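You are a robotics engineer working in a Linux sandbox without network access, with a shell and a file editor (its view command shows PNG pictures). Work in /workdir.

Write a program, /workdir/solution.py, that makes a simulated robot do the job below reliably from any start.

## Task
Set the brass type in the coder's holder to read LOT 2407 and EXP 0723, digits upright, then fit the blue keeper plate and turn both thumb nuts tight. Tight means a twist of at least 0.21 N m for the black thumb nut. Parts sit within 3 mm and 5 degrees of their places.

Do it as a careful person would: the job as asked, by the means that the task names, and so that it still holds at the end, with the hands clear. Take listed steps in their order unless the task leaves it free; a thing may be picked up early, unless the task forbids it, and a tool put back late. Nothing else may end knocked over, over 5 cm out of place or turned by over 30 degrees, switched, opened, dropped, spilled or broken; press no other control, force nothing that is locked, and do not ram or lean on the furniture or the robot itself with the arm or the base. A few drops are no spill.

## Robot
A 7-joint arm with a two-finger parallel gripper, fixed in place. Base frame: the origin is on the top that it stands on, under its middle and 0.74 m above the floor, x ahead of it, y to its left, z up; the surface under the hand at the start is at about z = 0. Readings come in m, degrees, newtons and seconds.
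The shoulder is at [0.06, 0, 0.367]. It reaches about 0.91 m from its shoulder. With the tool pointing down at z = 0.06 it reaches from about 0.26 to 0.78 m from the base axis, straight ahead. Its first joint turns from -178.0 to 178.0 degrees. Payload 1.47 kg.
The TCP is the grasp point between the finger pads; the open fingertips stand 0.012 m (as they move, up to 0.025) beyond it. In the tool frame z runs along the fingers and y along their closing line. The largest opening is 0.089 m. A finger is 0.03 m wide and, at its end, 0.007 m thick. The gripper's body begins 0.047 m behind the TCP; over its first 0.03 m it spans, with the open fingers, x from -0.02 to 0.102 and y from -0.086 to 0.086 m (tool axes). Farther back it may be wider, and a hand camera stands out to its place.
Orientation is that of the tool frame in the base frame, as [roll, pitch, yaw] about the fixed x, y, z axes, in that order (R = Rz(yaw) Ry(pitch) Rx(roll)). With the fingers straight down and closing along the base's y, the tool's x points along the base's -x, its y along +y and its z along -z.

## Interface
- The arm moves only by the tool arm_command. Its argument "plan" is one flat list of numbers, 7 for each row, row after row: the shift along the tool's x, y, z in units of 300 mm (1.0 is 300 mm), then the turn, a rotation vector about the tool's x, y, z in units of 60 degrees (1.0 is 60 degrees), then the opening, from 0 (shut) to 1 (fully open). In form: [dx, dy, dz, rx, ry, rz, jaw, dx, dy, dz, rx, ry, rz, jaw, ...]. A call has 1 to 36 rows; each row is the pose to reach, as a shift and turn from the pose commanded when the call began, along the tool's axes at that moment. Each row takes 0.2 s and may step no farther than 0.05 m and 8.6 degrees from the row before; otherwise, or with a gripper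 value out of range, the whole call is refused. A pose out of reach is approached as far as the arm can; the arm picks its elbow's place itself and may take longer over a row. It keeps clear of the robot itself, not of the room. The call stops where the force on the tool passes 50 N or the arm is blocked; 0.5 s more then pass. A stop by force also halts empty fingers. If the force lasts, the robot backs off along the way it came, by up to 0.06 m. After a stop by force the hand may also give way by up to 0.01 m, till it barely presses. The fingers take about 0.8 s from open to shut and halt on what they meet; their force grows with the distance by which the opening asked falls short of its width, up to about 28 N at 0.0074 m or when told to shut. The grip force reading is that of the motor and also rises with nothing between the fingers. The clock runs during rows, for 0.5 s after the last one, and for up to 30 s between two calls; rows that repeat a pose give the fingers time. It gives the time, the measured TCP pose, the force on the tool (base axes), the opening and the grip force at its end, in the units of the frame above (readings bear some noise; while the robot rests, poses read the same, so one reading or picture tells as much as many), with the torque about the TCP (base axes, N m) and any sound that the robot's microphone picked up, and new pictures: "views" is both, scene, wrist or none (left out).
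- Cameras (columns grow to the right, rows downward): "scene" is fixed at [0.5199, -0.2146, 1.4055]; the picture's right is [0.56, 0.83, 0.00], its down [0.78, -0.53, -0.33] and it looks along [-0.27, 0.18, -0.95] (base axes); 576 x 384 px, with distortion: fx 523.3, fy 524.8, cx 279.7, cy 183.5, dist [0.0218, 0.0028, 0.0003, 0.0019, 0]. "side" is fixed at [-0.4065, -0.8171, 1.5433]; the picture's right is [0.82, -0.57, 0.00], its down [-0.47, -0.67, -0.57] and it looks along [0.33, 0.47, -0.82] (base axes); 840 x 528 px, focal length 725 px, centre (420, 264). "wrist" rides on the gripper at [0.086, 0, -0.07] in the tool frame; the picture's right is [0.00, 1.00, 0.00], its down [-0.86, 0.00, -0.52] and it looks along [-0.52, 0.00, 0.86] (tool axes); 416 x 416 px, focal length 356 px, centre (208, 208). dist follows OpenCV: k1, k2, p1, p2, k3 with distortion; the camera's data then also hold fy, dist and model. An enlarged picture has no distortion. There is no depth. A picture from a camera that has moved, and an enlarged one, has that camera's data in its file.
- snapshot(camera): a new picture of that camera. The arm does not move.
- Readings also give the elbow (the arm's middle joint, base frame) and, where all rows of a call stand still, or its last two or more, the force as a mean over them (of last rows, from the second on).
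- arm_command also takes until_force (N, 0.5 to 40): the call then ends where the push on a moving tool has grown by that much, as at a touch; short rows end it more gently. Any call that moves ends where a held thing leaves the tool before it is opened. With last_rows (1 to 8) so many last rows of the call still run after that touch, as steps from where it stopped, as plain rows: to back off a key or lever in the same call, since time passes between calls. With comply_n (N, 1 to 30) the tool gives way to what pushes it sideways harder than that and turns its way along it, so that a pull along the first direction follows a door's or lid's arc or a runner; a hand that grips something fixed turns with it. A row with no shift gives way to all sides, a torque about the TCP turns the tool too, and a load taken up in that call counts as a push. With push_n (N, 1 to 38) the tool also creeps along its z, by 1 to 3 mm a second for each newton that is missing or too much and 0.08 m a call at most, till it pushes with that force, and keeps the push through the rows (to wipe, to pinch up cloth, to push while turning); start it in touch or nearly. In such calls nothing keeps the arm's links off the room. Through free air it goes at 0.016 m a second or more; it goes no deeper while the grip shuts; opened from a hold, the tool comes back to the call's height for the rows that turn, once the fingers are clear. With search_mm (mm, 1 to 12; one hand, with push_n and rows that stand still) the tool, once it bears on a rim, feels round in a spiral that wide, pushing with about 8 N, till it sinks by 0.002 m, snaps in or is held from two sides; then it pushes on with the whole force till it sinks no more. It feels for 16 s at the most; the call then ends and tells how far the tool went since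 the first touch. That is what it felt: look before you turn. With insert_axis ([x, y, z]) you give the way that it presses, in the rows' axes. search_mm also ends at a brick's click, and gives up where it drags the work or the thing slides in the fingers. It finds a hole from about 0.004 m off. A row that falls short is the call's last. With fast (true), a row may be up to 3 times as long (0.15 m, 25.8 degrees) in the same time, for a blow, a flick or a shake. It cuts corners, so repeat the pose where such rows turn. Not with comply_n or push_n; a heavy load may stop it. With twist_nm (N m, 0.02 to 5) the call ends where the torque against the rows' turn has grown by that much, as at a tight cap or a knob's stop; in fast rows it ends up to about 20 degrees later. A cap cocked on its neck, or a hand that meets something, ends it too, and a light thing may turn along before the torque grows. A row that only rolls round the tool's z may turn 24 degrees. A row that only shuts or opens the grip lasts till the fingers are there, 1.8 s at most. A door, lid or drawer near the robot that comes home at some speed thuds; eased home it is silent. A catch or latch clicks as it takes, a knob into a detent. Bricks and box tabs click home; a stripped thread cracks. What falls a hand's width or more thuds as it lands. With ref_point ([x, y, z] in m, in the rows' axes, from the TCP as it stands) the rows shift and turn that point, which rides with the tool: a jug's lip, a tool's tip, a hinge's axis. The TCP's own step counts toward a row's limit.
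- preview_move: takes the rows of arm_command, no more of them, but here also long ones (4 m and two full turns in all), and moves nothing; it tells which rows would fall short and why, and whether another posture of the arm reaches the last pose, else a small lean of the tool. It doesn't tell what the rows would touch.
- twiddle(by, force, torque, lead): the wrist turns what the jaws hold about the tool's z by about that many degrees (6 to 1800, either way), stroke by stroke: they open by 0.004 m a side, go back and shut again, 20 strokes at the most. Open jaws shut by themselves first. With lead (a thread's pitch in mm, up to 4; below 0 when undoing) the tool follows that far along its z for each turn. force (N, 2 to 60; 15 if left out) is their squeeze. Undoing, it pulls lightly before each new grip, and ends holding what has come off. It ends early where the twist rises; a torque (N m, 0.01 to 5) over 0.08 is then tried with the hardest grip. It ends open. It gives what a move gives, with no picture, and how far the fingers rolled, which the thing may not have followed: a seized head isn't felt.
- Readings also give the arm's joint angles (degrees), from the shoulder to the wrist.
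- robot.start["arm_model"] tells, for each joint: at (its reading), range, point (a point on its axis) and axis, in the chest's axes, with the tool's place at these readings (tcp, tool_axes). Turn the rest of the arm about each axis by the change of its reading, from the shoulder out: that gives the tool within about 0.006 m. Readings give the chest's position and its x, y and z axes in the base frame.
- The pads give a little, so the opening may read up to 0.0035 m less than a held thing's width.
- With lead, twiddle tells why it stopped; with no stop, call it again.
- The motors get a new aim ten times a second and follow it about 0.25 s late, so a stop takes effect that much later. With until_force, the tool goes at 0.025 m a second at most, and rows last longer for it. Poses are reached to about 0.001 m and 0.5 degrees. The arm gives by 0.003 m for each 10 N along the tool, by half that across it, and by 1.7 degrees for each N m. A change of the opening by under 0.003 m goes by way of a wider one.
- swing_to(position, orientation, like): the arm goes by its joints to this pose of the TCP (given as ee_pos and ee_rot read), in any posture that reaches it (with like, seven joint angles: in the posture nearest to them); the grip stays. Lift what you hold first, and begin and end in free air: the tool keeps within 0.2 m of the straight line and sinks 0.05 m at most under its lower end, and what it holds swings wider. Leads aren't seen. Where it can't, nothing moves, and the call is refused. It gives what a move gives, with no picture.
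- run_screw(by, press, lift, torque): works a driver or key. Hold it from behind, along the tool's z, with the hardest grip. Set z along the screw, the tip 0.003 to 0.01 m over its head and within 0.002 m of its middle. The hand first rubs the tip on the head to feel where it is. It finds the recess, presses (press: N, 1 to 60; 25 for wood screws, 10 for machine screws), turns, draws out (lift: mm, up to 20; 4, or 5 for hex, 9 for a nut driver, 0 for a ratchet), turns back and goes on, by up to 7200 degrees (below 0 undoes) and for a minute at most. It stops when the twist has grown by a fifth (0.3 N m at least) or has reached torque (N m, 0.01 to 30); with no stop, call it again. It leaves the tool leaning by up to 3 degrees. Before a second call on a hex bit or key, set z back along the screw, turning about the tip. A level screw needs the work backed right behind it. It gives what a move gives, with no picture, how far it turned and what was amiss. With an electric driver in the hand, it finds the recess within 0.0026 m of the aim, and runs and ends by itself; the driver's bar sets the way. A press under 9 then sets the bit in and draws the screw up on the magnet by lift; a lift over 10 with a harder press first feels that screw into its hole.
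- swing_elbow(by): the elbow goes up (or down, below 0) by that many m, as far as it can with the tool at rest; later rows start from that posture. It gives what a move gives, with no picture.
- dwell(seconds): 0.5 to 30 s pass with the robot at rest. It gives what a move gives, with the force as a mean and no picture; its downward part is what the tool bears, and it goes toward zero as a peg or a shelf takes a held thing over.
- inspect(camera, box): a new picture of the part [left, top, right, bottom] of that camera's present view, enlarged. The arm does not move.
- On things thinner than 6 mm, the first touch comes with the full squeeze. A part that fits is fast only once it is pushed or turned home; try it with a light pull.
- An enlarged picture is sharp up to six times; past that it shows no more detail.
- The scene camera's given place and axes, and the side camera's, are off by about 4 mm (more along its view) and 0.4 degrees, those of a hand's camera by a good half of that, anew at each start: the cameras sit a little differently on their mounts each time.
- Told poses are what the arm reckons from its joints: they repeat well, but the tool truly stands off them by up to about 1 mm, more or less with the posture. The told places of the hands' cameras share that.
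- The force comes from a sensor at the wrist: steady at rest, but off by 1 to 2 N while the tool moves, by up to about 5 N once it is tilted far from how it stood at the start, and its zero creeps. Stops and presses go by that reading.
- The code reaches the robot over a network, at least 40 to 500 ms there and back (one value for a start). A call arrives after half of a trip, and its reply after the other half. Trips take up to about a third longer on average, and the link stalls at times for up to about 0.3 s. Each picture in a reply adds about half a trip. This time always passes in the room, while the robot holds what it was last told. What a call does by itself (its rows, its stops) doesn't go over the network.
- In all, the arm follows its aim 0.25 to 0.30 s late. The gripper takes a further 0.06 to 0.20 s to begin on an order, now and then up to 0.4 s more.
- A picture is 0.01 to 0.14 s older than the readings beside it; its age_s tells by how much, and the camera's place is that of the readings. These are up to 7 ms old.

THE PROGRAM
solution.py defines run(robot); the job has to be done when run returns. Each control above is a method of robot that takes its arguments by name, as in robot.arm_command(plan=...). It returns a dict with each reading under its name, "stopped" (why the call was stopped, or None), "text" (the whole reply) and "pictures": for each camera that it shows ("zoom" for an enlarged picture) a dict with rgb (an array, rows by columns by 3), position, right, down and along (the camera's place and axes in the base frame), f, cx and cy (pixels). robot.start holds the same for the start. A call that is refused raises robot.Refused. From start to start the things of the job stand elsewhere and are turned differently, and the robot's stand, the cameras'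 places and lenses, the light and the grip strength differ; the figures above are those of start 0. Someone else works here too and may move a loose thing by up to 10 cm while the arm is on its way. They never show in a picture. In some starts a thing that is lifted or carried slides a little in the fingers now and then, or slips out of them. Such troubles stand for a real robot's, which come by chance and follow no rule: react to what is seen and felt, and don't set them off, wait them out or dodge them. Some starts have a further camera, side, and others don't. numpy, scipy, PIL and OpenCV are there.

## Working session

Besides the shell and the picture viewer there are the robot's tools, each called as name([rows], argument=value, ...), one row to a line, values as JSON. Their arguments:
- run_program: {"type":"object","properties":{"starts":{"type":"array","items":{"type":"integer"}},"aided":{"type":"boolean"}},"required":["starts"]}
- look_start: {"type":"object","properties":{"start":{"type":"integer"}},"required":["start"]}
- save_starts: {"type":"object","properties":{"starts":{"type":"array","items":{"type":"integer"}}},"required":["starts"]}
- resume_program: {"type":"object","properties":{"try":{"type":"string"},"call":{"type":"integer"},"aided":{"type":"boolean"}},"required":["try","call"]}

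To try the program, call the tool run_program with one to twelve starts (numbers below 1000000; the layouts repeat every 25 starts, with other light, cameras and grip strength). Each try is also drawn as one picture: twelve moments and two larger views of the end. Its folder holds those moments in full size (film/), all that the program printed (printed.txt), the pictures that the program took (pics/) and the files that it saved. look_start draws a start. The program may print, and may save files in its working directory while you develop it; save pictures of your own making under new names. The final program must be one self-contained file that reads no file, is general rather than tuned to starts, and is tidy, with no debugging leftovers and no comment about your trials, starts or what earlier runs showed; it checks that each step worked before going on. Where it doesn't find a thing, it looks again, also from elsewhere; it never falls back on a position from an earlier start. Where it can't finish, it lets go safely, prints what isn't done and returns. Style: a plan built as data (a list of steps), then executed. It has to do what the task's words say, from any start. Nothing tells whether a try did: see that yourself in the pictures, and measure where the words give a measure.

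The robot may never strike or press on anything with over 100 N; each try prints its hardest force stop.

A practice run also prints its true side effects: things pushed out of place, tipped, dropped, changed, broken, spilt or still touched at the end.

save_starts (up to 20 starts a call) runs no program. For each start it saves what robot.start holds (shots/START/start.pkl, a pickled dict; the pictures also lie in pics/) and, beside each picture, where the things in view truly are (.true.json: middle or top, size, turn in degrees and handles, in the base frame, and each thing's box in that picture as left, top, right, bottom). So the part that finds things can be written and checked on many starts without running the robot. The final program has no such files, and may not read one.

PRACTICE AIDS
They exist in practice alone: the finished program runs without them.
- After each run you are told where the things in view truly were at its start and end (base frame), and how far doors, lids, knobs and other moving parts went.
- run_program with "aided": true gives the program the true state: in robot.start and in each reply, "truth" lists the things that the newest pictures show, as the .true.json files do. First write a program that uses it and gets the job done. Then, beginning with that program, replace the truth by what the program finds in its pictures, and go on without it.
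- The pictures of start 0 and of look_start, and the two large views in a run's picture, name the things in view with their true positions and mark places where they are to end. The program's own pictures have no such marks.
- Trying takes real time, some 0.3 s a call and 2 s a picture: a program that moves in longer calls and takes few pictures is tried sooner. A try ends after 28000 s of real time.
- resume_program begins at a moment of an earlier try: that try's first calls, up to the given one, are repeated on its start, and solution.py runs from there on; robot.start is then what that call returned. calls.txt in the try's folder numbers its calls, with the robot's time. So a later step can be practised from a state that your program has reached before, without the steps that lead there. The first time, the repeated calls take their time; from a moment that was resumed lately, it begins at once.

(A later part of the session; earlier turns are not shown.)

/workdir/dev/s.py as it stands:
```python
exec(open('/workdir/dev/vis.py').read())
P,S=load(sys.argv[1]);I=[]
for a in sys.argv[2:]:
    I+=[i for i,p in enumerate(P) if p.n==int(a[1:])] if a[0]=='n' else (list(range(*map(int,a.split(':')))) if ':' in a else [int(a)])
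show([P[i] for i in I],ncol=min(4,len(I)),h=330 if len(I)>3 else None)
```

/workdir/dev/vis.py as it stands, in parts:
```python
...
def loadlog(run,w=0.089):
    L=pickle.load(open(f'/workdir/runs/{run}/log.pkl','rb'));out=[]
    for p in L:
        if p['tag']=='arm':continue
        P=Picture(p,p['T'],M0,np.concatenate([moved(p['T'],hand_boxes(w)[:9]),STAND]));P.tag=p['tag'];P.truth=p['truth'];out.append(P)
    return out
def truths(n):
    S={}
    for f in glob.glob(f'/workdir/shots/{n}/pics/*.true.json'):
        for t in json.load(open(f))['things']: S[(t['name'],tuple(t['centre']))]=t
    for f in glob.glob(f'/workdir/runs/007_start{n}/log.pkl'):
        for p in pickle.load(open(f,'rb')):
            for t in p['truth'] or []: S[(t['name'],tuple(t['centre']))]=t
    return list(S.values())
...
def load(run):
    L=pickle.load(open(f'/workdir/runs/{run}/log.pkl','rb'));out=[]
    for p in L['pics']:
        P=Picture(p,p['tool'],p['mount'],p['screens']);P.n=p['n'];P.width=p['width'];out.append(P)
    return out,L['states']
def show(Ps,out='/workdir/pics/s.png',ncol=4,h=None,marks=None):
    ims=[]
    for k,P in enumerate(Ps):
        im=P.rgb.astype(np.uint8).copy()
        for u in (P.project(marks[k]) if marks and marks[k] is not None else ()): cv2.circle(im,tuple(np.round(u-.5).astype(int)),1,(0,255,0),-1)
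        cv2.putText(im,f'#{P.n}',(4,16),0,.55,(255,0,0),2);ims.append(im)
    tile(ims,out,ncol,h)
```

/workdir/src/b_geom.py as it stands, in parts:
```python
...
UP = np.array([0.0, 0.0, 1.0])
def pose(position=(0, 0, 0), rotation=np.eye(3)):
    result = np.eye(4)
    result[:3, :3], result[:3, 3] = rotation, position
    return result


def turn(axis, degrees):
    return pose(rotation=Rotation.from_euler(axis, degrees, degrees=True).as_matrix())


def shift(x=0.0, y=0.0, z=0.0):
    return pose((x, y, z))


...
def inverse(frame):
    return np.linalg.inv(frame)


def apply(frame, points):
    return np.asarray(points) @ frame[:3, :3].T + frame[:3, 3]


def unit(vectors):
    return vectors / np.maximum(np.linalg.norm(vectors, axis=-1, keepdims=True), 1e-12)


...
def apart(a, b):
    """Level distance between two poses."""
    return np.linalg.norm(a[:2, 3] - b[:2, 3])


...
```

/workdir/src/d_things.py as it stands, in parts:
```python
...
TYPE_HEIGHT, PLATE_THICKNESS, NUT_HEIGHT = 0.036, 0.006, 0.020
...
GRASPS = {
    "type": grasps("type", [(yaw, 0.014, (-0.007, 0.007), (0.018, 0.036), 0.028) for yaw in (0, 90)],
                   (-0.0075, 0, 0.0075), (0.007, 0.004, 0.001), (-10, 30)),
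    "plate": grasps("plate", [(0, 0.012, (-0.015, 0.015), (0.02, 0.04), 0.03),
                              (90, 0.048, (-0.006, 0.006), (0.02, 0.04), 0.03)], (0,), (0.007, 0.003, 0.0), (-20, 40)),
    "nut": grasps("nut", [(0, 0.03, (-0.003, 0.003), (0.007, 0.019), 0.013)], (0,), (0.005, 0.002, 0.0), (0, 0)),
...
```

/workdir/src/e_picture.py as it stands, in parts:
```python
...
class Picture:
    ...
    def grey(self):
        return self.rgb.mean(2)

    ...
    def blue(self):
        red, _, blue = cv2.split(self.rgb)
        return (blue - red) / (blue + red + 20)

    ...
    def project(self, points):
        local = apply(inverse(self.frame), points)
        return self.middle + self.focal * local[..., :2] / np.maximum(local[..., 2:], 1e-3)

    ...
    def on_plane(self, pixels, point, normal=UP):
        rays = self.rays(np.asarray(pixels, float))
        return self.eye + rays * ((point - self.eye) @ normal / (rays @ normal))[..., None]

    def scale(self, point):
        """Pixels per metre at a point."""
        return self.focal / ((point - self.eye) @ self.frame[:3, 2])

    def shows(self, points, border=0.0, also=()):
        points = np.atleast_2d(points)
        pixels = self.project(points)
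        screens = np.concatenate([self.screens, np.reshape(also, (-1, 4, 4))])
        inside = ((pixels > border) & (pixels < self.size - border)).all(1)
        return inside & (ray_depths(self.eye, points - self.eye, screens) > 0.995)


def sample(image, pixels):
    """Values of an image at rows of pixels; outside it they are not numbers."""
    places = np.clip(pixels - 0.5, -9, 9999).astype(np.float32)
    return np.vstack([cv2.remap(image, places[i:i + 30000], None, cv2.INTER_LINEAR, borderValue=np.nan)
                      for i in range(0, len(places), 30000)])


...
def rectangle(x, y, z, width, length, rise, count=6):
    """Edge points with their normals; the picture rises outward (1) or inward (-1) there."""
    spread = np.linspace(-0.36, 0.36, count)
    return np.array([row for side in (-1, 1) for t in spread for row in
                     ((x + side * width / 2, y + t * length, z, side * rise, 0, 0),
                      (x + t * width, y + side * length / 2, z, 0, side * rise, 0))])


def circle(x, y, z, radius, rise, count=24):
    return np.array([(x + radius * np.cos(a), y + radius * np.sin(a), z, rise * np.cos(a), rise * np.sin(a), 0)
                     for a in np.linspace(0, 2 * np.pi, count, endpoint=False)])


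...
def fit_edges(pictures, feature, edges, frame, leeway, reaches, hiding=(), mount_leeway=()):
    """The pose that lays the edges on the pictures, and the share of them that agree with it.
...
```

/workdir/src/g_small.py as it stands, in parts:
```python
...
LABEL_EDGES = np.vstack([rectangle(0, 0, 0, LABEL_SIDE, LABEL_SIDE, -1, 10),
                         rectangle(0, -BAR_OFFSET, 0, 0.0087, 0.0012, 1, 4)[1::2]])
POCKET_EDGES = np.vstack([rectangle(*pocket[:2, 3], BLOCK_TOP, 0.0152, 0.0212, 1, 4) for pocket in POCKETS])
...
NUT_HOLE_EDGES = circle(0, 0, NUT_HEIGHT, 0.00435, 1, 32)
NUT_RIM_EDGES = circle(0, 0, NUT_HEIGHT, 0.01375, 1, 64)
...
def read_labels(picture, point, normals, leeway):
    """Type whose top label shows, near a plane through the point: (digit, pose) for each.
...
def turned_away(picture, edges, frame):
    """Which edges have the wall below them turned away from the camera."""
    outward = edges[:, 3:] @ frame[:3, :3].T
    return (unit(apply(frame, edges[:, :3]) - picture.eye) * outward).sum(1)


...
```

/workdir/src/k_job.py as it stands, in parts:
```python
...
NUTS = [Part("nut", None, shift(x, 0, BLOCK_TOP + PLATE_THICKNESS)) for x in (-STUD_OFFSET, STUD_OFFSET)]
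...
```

View /workdir/start0/pics/000_scene.png

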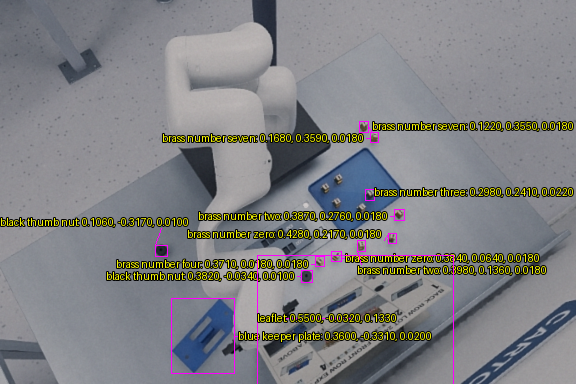

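```bash
cd /workdir && cat dev/vis.py; python3 -W ignore dev/s.py 013_start12 90:102
```

```text
import glob,pickle,json,sys,time
sys.path.insert(0,'/workdir');from tile import tile
exec(''.join(open(f).read() for f in sorted(glob.glob('/workdir/src/*.py'))))
np.set_printoptions(precision=4,suppress=True,linewidth=200)
M0=pose((0.0853,0,-0.07))@turn('xyz',(-31.13,0,90))
def loadlog(run,w=0.089):
    L=pickle.load(open(f'/workdir/runs/{run}/log.pkl','rb'));out=[]
    for p in L:
        if p['tag']=='arm':continue
        P=Picture(p,p['T'],M0,np.concatenate([moved(p['T'],hand_boxes(w)[:9]),STAND]));P.tag=p['tag'];P.truth=p['truth'];out.append(P)
    return out
def truths(n):
    S={}
    for f in glob.glob(f'/workdir/shots/{n}/pics/*.true.json'):
        for t in json.load(open(f))['things']: S[(t['name'],tuple(t['centre']))]=t
    for f in glob.glob(f'/workdir/runs/007_start{n}/log.pkl'):
        for p in pickle.load(open(f,'rb')):
            for t in p['truth'] or []: S[(t['name'],tuple(t['centre']))]=t
    return list(S.values())
def ortho(P,frame,xs,ys):
    X=np.stack(np.broadcast_arrays(xs[None],ys[:,None],0.),-1);u=P.project(apply(frame,X))
    return np.dstack([sample(P.rgb[...,c].copy(),u) for c in range(3)]),u
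def load(run):
    L=pickle.load(open(f'/workdir/runs/{run}/log.pkl','rb'));out=[]
    for p in L['pics']:
        P=Picture(p,p['tool'],p['mount'],p['screens']);P.n=p['n'];P.width=p['width'];out.append(P)
    return out,L['states']
def show(Ps,out='/workdir/pics/s.png',ncol=4,h=None,marks=None):
    ims=[]
    for k,P in enumerate(Ps):
        im=P.rgb.astype(np.uint8).copy()
        for u in (P.project(marks[k]) if marks and marks[k] is not None else ()): cv2.circle(im,tuple(np.round(u-.5).astype(int)),1,(0,255,0),-1)
        cv2.putText(im,f'#{P.n}',(4,16),0,.55,(255,0,0),2);ims.append(im)
    tile(ims,out,ncol,h)
```

View /workdir/pics/s.png

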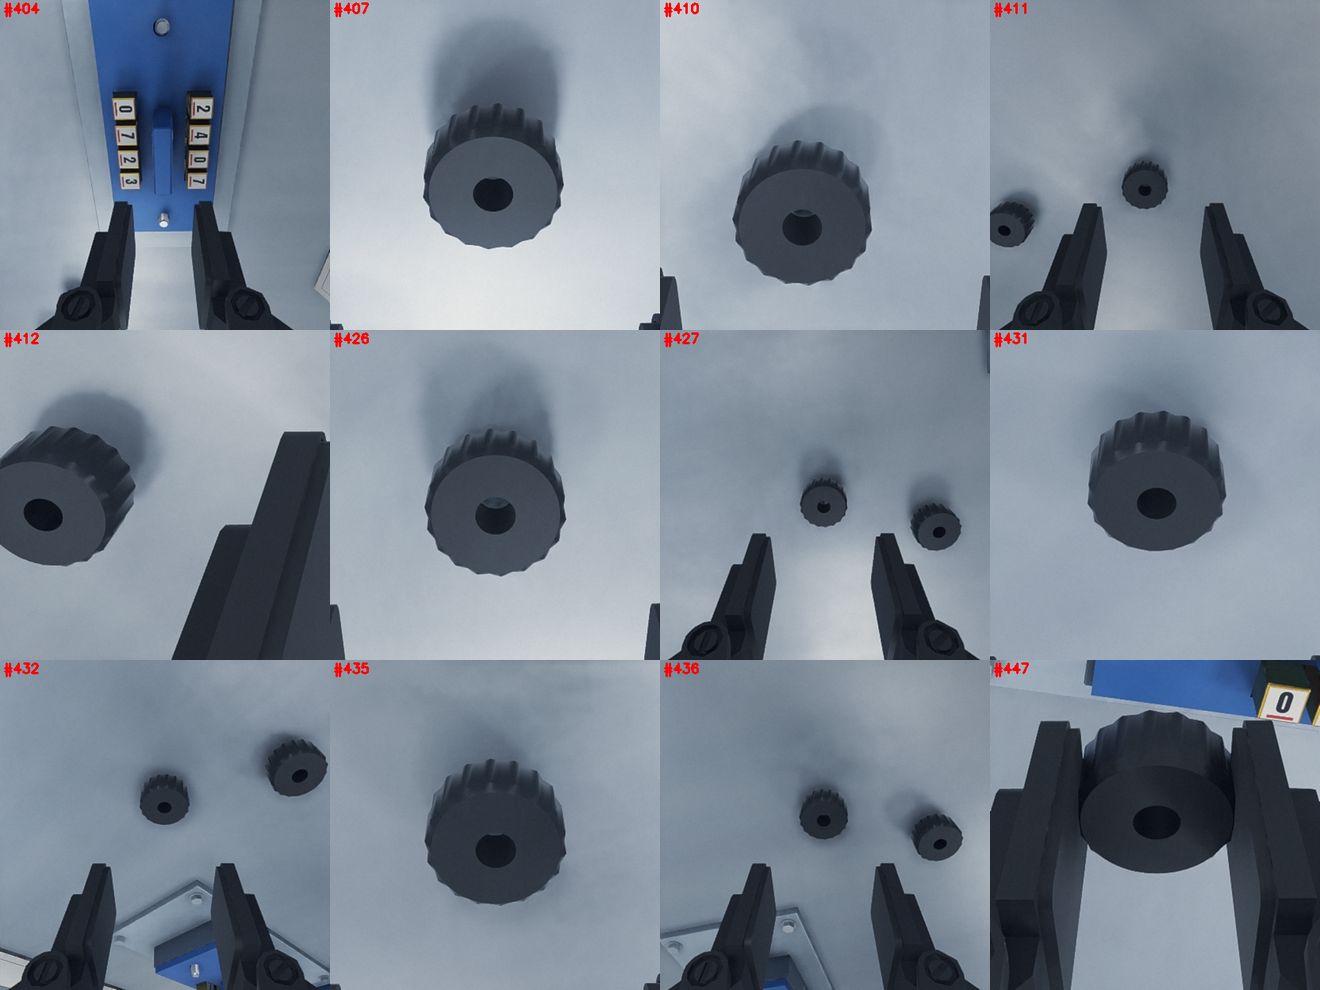

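```bash
cd /workdir && cat > /tmp/a.py <<'E'
exec(open('/workdir/dev/vis.py').read())
P,S=load('013_start12')
H=[t for t in S[-1][2] if t['kind']=='holder'][0]['frame']
I=[73,84,101,102,105,114]
marks=[apply(H,POCKET_EDGES[:,:3])]*2+[None]+[apply(H@NUTS[0].seat@shift(z=z),np.vstack([NUT_HOLE_EDGES,NUT_RIM_EDGES])[::2,:3]) for z in (.0048,0)]+[apply(H@NUTS[1].seat,np.vstack([NUT_HOLE_EDGES,NUT_RIM_EDGES])[::2,:3])]
show([P[i] for i in I],ncol=3,marks=marks)
E
python3 -W ignore /tmp/a.py; grep -E "measure type|holder|pressed" runs/013_start12/printed.txt | awk '{print}' | cut -c1-110 | awk '/pressed/{p=$0;next} /measure type/{ if(p!=""){ if (p ~ /-?0\.[0-9]\] r/) print p "\n" $0; p=""} }'; cat runs/017*/printed.txt | cut -c1-150
```

```text
91s #75   pressed [ 0.2 -0.2  0.1] r[-0.4 -0.1  0. ] F [-0.1, 0.2, 0.6] [-0.05, -0.01, -0.02] q5 2
94s #78   measure type 2 [0.  0.1 0.2] r[ 0.1 -0.5 -0.1] pic 37
125s #102   pressed [ 0.2  0.6 -0.6] r[-0.   0.1  0. ] F [0.2, 0.2, 0.8] [-0.04, 0.0, -0.01] q5 -3
128s #105   measure type 4 [-0.3  0.2 -0.2] r[ 0.   0.1 -0.2] pic 42
158s #128   pressed [ 0.3 -0.5 -0.2] r[ 0.  -0.1  0.1] F [-0.5, 0.4, 0.5] [-0.04, -0.02, -0.01] q5 1
161s #131   measure type 0 [0.4 0.4 0.1] r[ 0.2 -0.7 -0.1] pic 47
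225s #201   pressed [ 0.9 -0.1 -0.5] r[ 0.1 -0.1  0.3] F [-0.8, 0.2, 1.0] [-0.01, -0.01, 0.01] q5 2
228s #204   measure type 7 [ 0.1 -0.   0.1] r[ 0.1 -0.2  0.2] pic 57
290s #258   pressed [-0.2 -0.6 -0.4] r[-0.1  0.3  0.2] F [-1.0, -0.8, 0.9] [-0.05, 0.0, 0.0] q5 1
292s #261   measure type 7 [-0.4 -0.4 -0.2] r[ 0.  -0.   0.2] pic 70
365s #338   pressed [ 0.4 -0.3 -0.5] r[ 0.   0.2 -0.2] F [-0.6, 0.2, 1.1] [-0.04, -0.04, 0.01] q5 2
367s #341   measure type 2 [-0.5 -0.  -0.3] r[ 0.1  0.5 -0.1] pic 80
401s #374   pressed [-0.8 -0.4 -0.6] r[-0.1  0.4  0.2] F [-0.8, 0.2, 1.0] [-0.02, -0.09, 0.0] q5 1
404s #377   measure type 3 [-0.7  0.1 -0.4] r[ 0.  -0.1  0. ] pic 86
173s #146   measure type 7 [ 1.5 -0.4 -3. ] r[ 0.  -1.4  0.2] pic 0
173s #147   holder [ 0.5  0.3 -0.2] r[ 0. -0. -0.]
A (0, 0) [-0.   0.1] -> [-0.2 -0.4  0. ] r[-0.3  0.4  0.1] 2.8 s [-3.9, 1.3, 7.2] 
A (1.2, 0) [1.5 0.1] -> [ 0.3 -0.1 14.8] r[0.2 0.4 0.1] 2.0 s [-1.1, 0.3, 1.0] stopped in row 7: the force on the tool changed by as much a
A (-1.2, 0) [-1.  -0.1] -> [-0.5 -0.1  0.2] r[-0.2 -0.2 -0. ] 3.0 s [-0.6, -2.2, 4.4] 
A (0, 1.2) [0.2 1. ] -> [ 0.7  0.6 15.2] r[-0.3  0.1 -0. ] 1.8 s [-1.2, 0.5, 1.3] stopped in row 7: the force on the tool changed by as much a
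A (0, -1.2) [ 0.2 -1.5] -> [ 0.1 -0.8  0. ] r[-0.2  0.1 -0. ] 2.8 s [-3.4, 1.8, 7.4] 
208s #175   measure type 7 [-1.4  0.  -0.2] r[-0.   1.6 -0.3] pic 3
B (0, 0) [0.3 0.1] -> [-1.6 -0.7  6.8] r[ 0.   0.5 -0.2] 3.0 s [2.3, -0.7, 1.4] 
B (1.2, 0) [1.3 0.2] -> [ 2.4  0.7 16.1] r[ 0.2  0.1 -0.2] 3.0 s [-1.3, 0.3, 7.2] 
B (-1.2, 0) [-1.2  0.2] -> [-1.3 -0.3 -0.4] r[0.2 0.4 0.3] 3.0 s [-0.9, 0.1, 5.6] 
B (0, 1.2) [0.  1.4] -> [-1.6 -0.   1. ] r[-0.1  0.8  0.3] 3.0 s [-0.4, 0.0, 0.2] 
B (0, -1.2) [-0.3 -1.1] -> [-1.3 -0.8 -0.2] r[0.1 0.3 0. ] 3.0 s [-1.9, 2.0, 5.0] 
248s #207   measure type 7 [0.7 0.  0.1] r[ 0.  -0.8  0.1] pic 4
C (0, 0) [-0.1 -0.3] -> [-0.8 -0.6 -0.2] r[ 0.4 -1.1 -0.5] 15.7 s [0.3, -0.3, 1.4] stopped in row 2: it sank and bears again, or is held from t
C (1.2, 0) [0.9 0.1] -> [-1.  -0.3 -0.2] r[-0.2  0.3  0. ] 6.5 s [-1.3, 0.2, 1.4] stopped in row 2: it sank and bears again, or is held from t
C (-1.2, 0) [-0.9 -0. ] -> [-0.8 -0.2 -0.2] r[-0.2  0.2 -0.7] 18.6 s [-4.3, 0.4, 7.5] 
C (0, 1.2) [-0.2  1. ] -> [-0.7 -0.2 -0.2] r[0.  0.2 0.5] 3.9 s [-0.9, 0.0, 0.9] stopped in row 2: it sank and bears again, or is held from t
C (0, -1.2) [ 0.2 -1.2] -> [-0.8 -0.8 -0.3] r[ 0.5 -1.2  0.5] 16.8 s [0.4, 0.2, 1.7] stopped in row 2: it sank and bears again, or is held from t
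330s #231   measure type 7 [ 0.1 -0.  -0. ] r[-0.  -0.3  0. ] pic 5
330s #232 end; real 258 cpu 2 pics 7
```

View /workdir/pics/s.png

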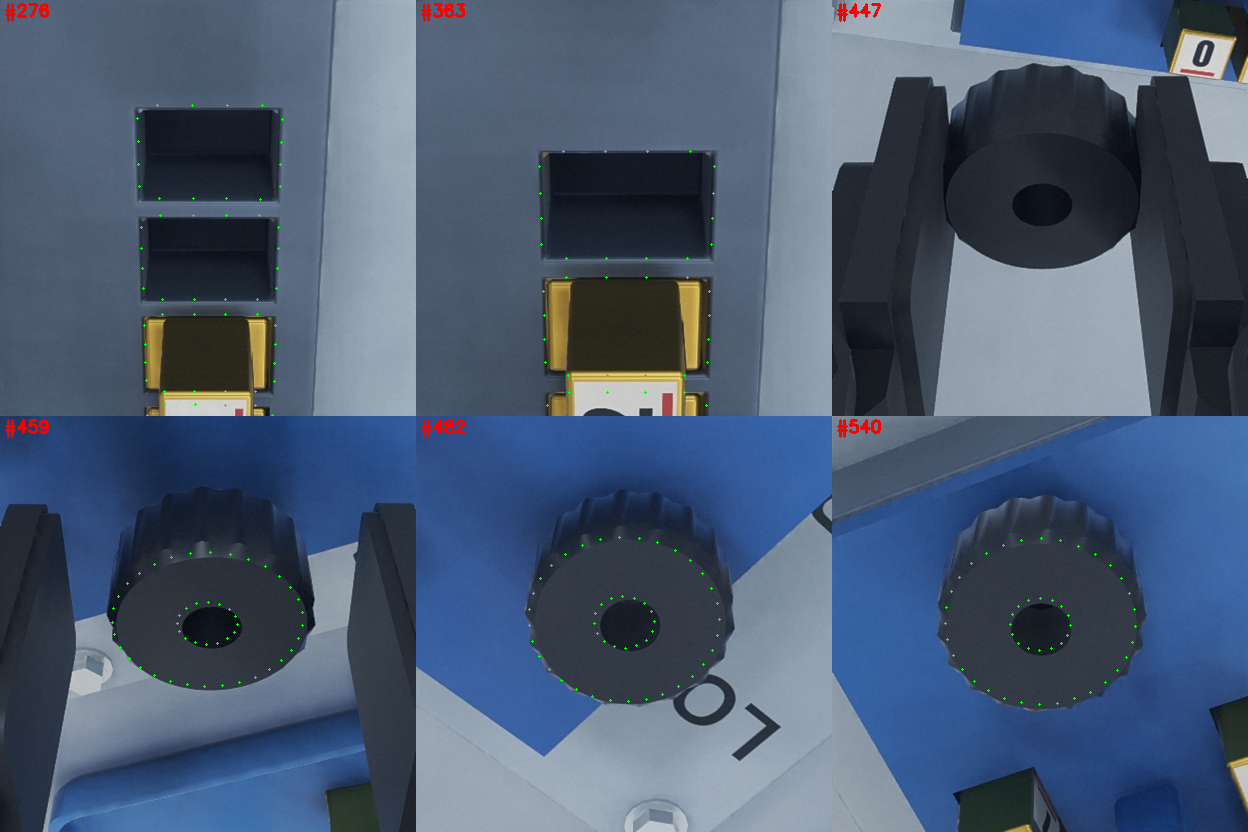

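```bash
cd /workdir && cat > /tmp/a.py <<'E'
exec(open('/workdir/dev/vis.py').read())
import os
P,S=load([d for d in os.listdir('runs') if d.startswith('017')][0])
Q,S=load('013_start12')
show([P[2],P[6],P[3],Q[74],Q[76],Q[85]],ncol=3)
E
python3 -W ignore /tmp/a.py; ls runs | tail -12
```

```text
007_start9
008_start1
009_start1
010_start1
011_start0
012_start1
013_start1
013_start12
014_start1
015_start1
016_start1
017_start12
```

View /workdir/pics/s.png

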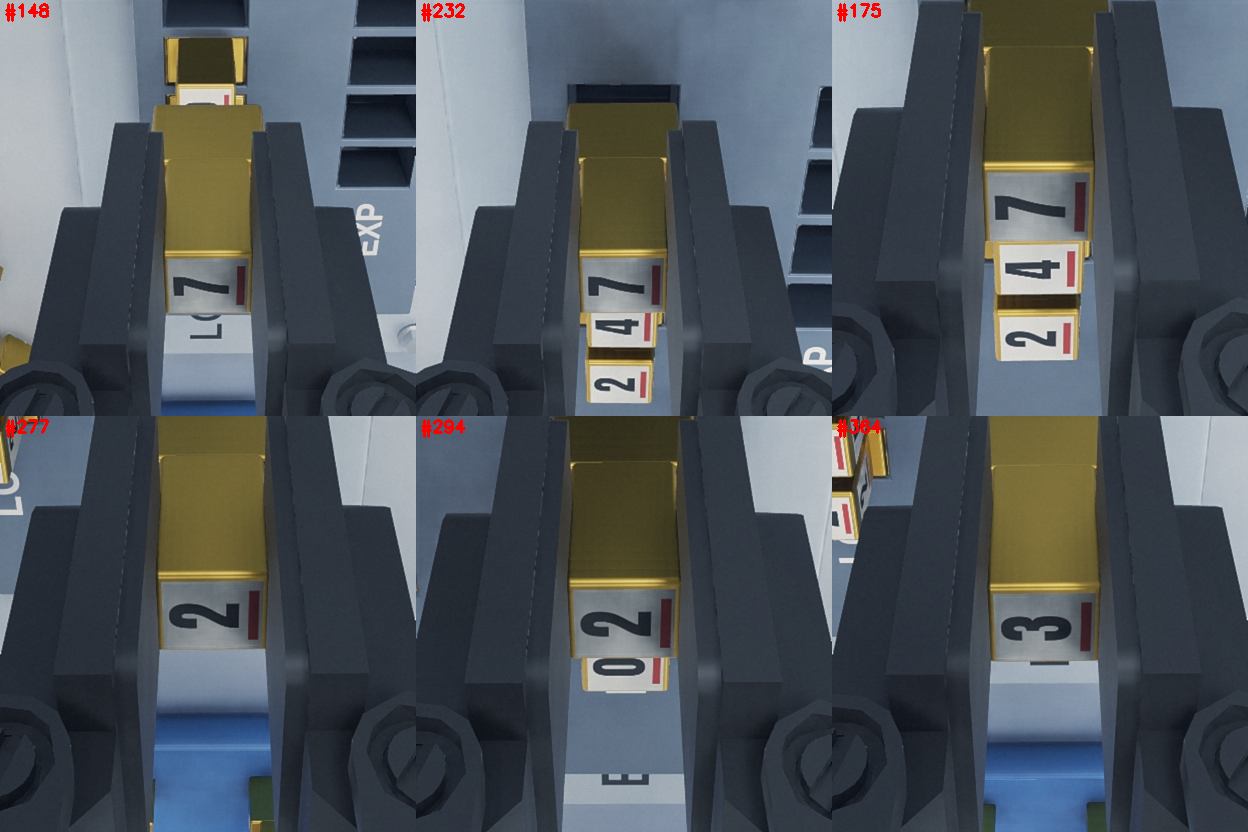

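```bash
cd /workdir && cat > /tmp/a.py <<'E'
exec(open('/workdir/dev/vis.py').read())
def rel(A,B):
    D=inverse(A)@B;return np.append(D[:3,3]*1e3,Rotation.from_matrix(D[:3,:3]).as_rotvec(degrees=True)).round(2)
def fit_type(picture,frame,leeway,r):
    feet=rectangle(0,0,r,0.014-2*r,0.02-2*r,1,12)
    feet=feet[turned_away(picture,feet,frame)<-0.15]
    edges=np.vstack([np.array(LABEL_EDGES)+(0,0,TYPE_HEIGHT,0,0,0),feet])
    return fit_edges([picture],"pale",edges,frame,leeway,(0.0012,0.0006,0.0003)),len(feet)
P,S=load('017_start12')
for p in (P[2],P[6]):
    g=p.tool@inverse(GRASPS['type'][0].tool)
    for d,F in read_labels(p,apply(g,TYPE_HEIGHT*UP),[UP],(.003,.003,.003,.3,6,5)):
        if apart(F,g)<.012:
            print(d,rel(p.tool@turn('x',180),F))
            for r in (0,.0003): (G,s),n=fit_type(p,F,(.002,.002,.002,.3,3,2),r);print('  ',r,rel(p.tool@turn('x',180),G),s,n)
for run in ('013_start12','013_start1'):
  P,S=load(run)
  T=[t for t in S[1][2] if t['kind']=='type']
  for p in P:
    if p.focal<700: continue
    c=p.on_plane(p.size/2,.018*UP)
    t=min(T,key=lambda t:apart(t['frame'],pose(c)))
    if apart(t['frame'],pose(c))>.004 or p.width<.02: continue
    for d,F in read_labels(p,c+.018*UP,[UP],(.003,.003,.01,6,6,10)):
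        if apart(F,t['frame'])<.012:
            o=[]
            for r in (0,.0003):
                (G,s),n=fit_type(p,F,(.002,.002,.003,3,3,2),r)
                w=unit((p.eye-G[:3,3])*(1,1,0))
                o+=[round(np.degrees(G[:3,2]@w),1),round(G[2,3]*1e3,1),round(s,2)]
            print(p.n,d,round(p.scale(c)),'label lean',round(np.degrees(F[:3,2]@w),1),round(F[2,3]*1e3,1),'foot',*o,n)
E
python3 -W ignore /tmp/a.py
```

```text
7 [ -6.97  -0.34 -49.32   0.19  -1.23  -0.26]
   0 [ -8.4   -0.33 -49.92   0.2   -0.14  -0.02] 0.8333333333333334 12
   0.0003 [ -7.68  -0.33 -49.71   0.2   -0.84  -0.02] 0.8166666666666667 12
7 [ -7.13  -0.67 -49.2   -0.32  -1.01   0.08]
   0 [ -8.17  -0.67 -49.79  -0.31  -0.5    0.19] 1.0 12
   0.0003 [ -7.27  -0.67 -49.36  -0.33  -1.09   0.21] 1.0 12
33 8 5567 label lean -0.5 3.2 foot 0.3 2.7 1.0 -0.3 3.1 1.0 12
35 6 5590 label lean 0.2 2.5 foot 0.2 2.7 1.0 -0.3 2.8 1.0 12
36 5 5541 label lean -0.0 3.0 foot 0.2 3.1 1.0 -0.7 3.7 1.0 24
38 0 5273 label lean 0.9 0.8 foot 0.8 1.0 1.0 -0.1 1.5 1.0 24
39 0 5103 label lean -0.1 2.8 foot 1.2 2.3 0.97 0.4 2.7 0.97 12
42 1 5558 label lean -0.1 3.2 foot 0.4 3.0 1.0 -0.2 3.5 1.0 12
43 4 5505 label lean -0.5 1.8 foot 0.4 1.4 1.0 -0.1 1.7 1.0 12
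46 2 5571 label lean 0.2 -0.2 foot 0.2 -0.3 1.0 0.2 -0.3 1.0 0
47 2 5323 label lean -0.8 -0.1 foot 0.3 -1.1 1.0 -0.4 -0.7 1.0 12
61 2 5565 label lean -1.0 1.2 foot 0.6 0.2 1.0 -0.0 0.6 1.0 12
81 4 5564 label lean -0.6 1.3 foot 0.6 0.7 1.0 -0.0 1.1 1.0 12
109 0 5595 label lean -1.1 2.3 foot 0.8 1.3 0.97 0.2 1.6 1.0 12
134 7 5580 label lean -1.0 -0.1 foot 0.2 -0.9 1.0 -0.5 -0.5 1.0 12
207 0 5566 label lean -1.1 1.1 foot 0.6 -0.0 1.0 -0.0 0.5 1.0 12
231 7 5566 label lean -0.8 1.5 foot 0.8 0.7 1.0 0.1 0.9 1.0 12
265 2 5569 label lean -1.3 0.2 foot 0.3 -1.0 1.0 -0.3 -0.5 1.0 12
345 3 5565 label lean -0.8 0.5 foot 0.4 -0.5 1.0 -0.2 -0.0 1.0 12
35 8 5500 label lean -0.6 2.0 foot 0.0 1.8 1.0 -0.6 2.4 1.0 12
36 6 5558 label lean -0.1 2.2 foot 0.0 2.2 0.9 -0.4 2.6 0.88 12
37 5 5535 label lean 0.2 2.4 foot 0.0 2.7 0.83 -0.4 3.0 0.83 24
38 7 5493 label lean 0.4 1.1 foot 0.7 0.8 0.97 0.3 1.1 0.97 12
39 4 5490 label lean 0.4 2.7 foot 0.6 2.8 1.0 0.0 3.1 1.0 12
40 0 5379 label lean 0.2 1.3 foot 0.6 0.8 1.0 0.0 1.8 1.0 12
43 3 5101 label lean -0.1 -0.3 foot 0.1 -0.8 0.87 -0.7 -0.2 0.85 12
44 0 5187 label lean -0.5 -1.1 foot 0.0 -2.0 0.89 -0.9 -1.3 0.9 24
46 1 5560 label lean 0.7 2.7 foot 0.6 2.7 1.0 0.6 2.7 1.0 0
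47 2 5571 label lean -0.5 0.0 foot 0.0 -0.3 1.0 -0.5 -0.1 1.0 12
51 2 5486 label lean -0.1 0.5 foot 0.1 0.9 1.0 0.1 0.9 1.0 0
61 2 5603 label lean -0.7 0.1 foot 0.5 -0.6 1.0 -0.1 -0.2 1.0 12
83 4 5470 label lean -0.4 3.8 foot 0.4 3.4 1.0 -0.2 3.8 1.0 12
108 0 5558 label lean -0.6 0.2 foot 0.4 -0.4 1.0 -0.2 -0.1 1.0 12
120 0 5559 label lean -0.6 -0.6 foot -0.6 -0.6 0.8 -0.6 -0.6 0.8 12
```

```bash
cd /workdir && cat > /tmp/a.py <<'E'
exec(open('/workdir/dev/vis.py').read())
def stat(p,c):
    if not p.shows(c+.01*UP,25)[0]: return
    f=sample(p.grey,p.project(circle(*c[:2],.02,.009,1)[:,:3])[None])[0]
    a=sample(p.grey,p.project(circle(*c[:2],.01,.03,1)[:,:3])[None])[0]
    b=sample(p.blue,p.project(circle(*c[:2],.02,.009,1)[:,:3])[None])[0]
    return round(np.nanmedian(f)/np.nanmedian(a),2),round(np.nanmedian(f)/np.median(p.grey[p.clear]),2),round(float(np.nanmedian(b)-np.percentile(p.blue[p.clear],25)),2)
for n in (16,18,3,9,22,5):
    P=loadlog(f'007_start{n}');N=[np.array(t['centre']) for t in truths(n) if 'nut' in t['name']]
    s=np.array([x for p in P for c in N if (x:=stat(p,c))]);print(n,len(s),s.min(0),s.max(0))
for run in ('013_start12','013_start1','012_start1'):
    P,S=load(run);N=[t['frame'][:3,3]+.01*UP for t in S[1][2] if t['kind']=='nut']
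    s=np.array([x for p in P[:93] for c in N if (x:=stat(p,c))]);print(run,len(s),s.min(0),s.max(0))
E
python3 -W ignore /tmp/a.py; cat dev/t1.py | head -50; ls dev
```

```text
16 7 [0.37 0.31 0.05] [0.39 0.43 0.08]
18 7 [0.37 0.34 0.06] [0.46 0.47 0.1 ]
3 7 [0.38 0.34 0.05] [0.4  0.45 0.08]
9 5 [0.38 0.36 0.05] [0.42 0.52 0.08]
22 9 [0.37 0.34 0.04] [0.44 0.53 0.08]
5 5 [0.39 0.3  0.04] [0.41 0.45 0.08]
013_start12 9 [0.4  0.35 0.05] [0.54 0.56 0.1 ]
013_start1 6 [0.35 0.28 0.04] [0.5  0.5  0.08]
012_start1 6 [0.35 0.29 0.04] [0.52 0.49 0.08]
exec(open('/workdir/dev/vis.py').read())
HH={16:(.510,-.192,-45),18:(.224,-.199,-90),3:(.278,-.1525,-90),9:(.443,.054,-135),22:(.273,.2475,-90),5:(.250,-.2755,180)}
names='zero one two three four five six seven eight'.split()
for n,h in HH.items():
    H=flat(h[0],h[1],0,h[2]);L=loadlog(f'007_start{n}');W=[P for P in L if P.tag=='wide'];T=truths(n)
    F=locate(W,LEAFLET_PATTERN)[1]
    for P in W: P.screens=np.concatenate([P.screens,Thing('leaflet',F).boxes]);del P.clear
    for kind,tn in (('type','brass'),('nut','nut')):
        S=[]
        for P in W:
            for s in spots(P,kind):
                l=apply(inverse(H),s)
                if abs(l[0])<.66 and abs(l[1])<.39 and all(np.linalg.norm(s-o)>.015 for o in S):S.append(s)
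        TT=[t for t in T if tn in t['name']]
        print(n,kind,len(S),'truth',len(TT),'missed',[t['centre'] for t in TT if min(np.linalg.norm(s[:2]-t['centre'][:2]) for s in S)>.015])
    o=[];t0=time.time()
    for P in L:
        if 'brass' in P.tag:
            R=read_labels(P,UP*.037,[UP],(.003,.003,.004,2,2,10));c=P.on_plane(P.size/2,.018*UP)
            t=min([t for t in T if t['name']==P.tag],key=lambda t:np.linalg.norm(c[:2]-t['centre'][:2]))
            r=[r for r in R if np.linalg.norm(r[1][:2,3]-t['centre'][:2])<.015]
            o.append(f"{names.index(P.tag.split()[-1])}:"+(f"{r[0][0]} {digit_match(P,r[0][1]@shift(z=.036))[1]:.2f} z{r[0][1][2,3]*1e3:.0f} y{wrap(yaw_of(r[0][1])-t['yaw']):.0f}" if r else 'NONE'))
            if not r:
                F,q=fit_outline(P,'type',c,0);o.append(f'outline {q:.2f} {lean_of(F) if q else 0:.0f} {t["centre"]} {t["tilt"]}')
        if 'nut' in P.tag:
            c=P.on_plane(P.size/2,.01*UP);t=min([t for t in T if t['name']==P.tag],key=lambda t:np.linalg.norm(c[:2]-t['centre'][:2]))
            F,q=fit_outline(P,'nut',np.array(t['centre']),0);o.append(f"nut {q:.2f} lean {lean_of(F):.0f} {((F[:2,3]-t['centre'][:2])*1e3).round()}" if q else 'nut NONE')
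    print('  ',' | '.join(o),round(time.time()-t0,1))
build.sh
digits.txt
e1.py
e2.py
e3.py
e4.py
e5.py
e6.py
font.txt
lib0.py
m2.py
m3.py
meas.py
mkstate.py
mos.py
ov.py
s.py
sp.pkl
state.py
t1.py
t2.py
t3.py
t4.py
t5.py
t6.py
t7.py
t8.py
t9.py
trace.py
vis.py
x.py
x1.pkl
```

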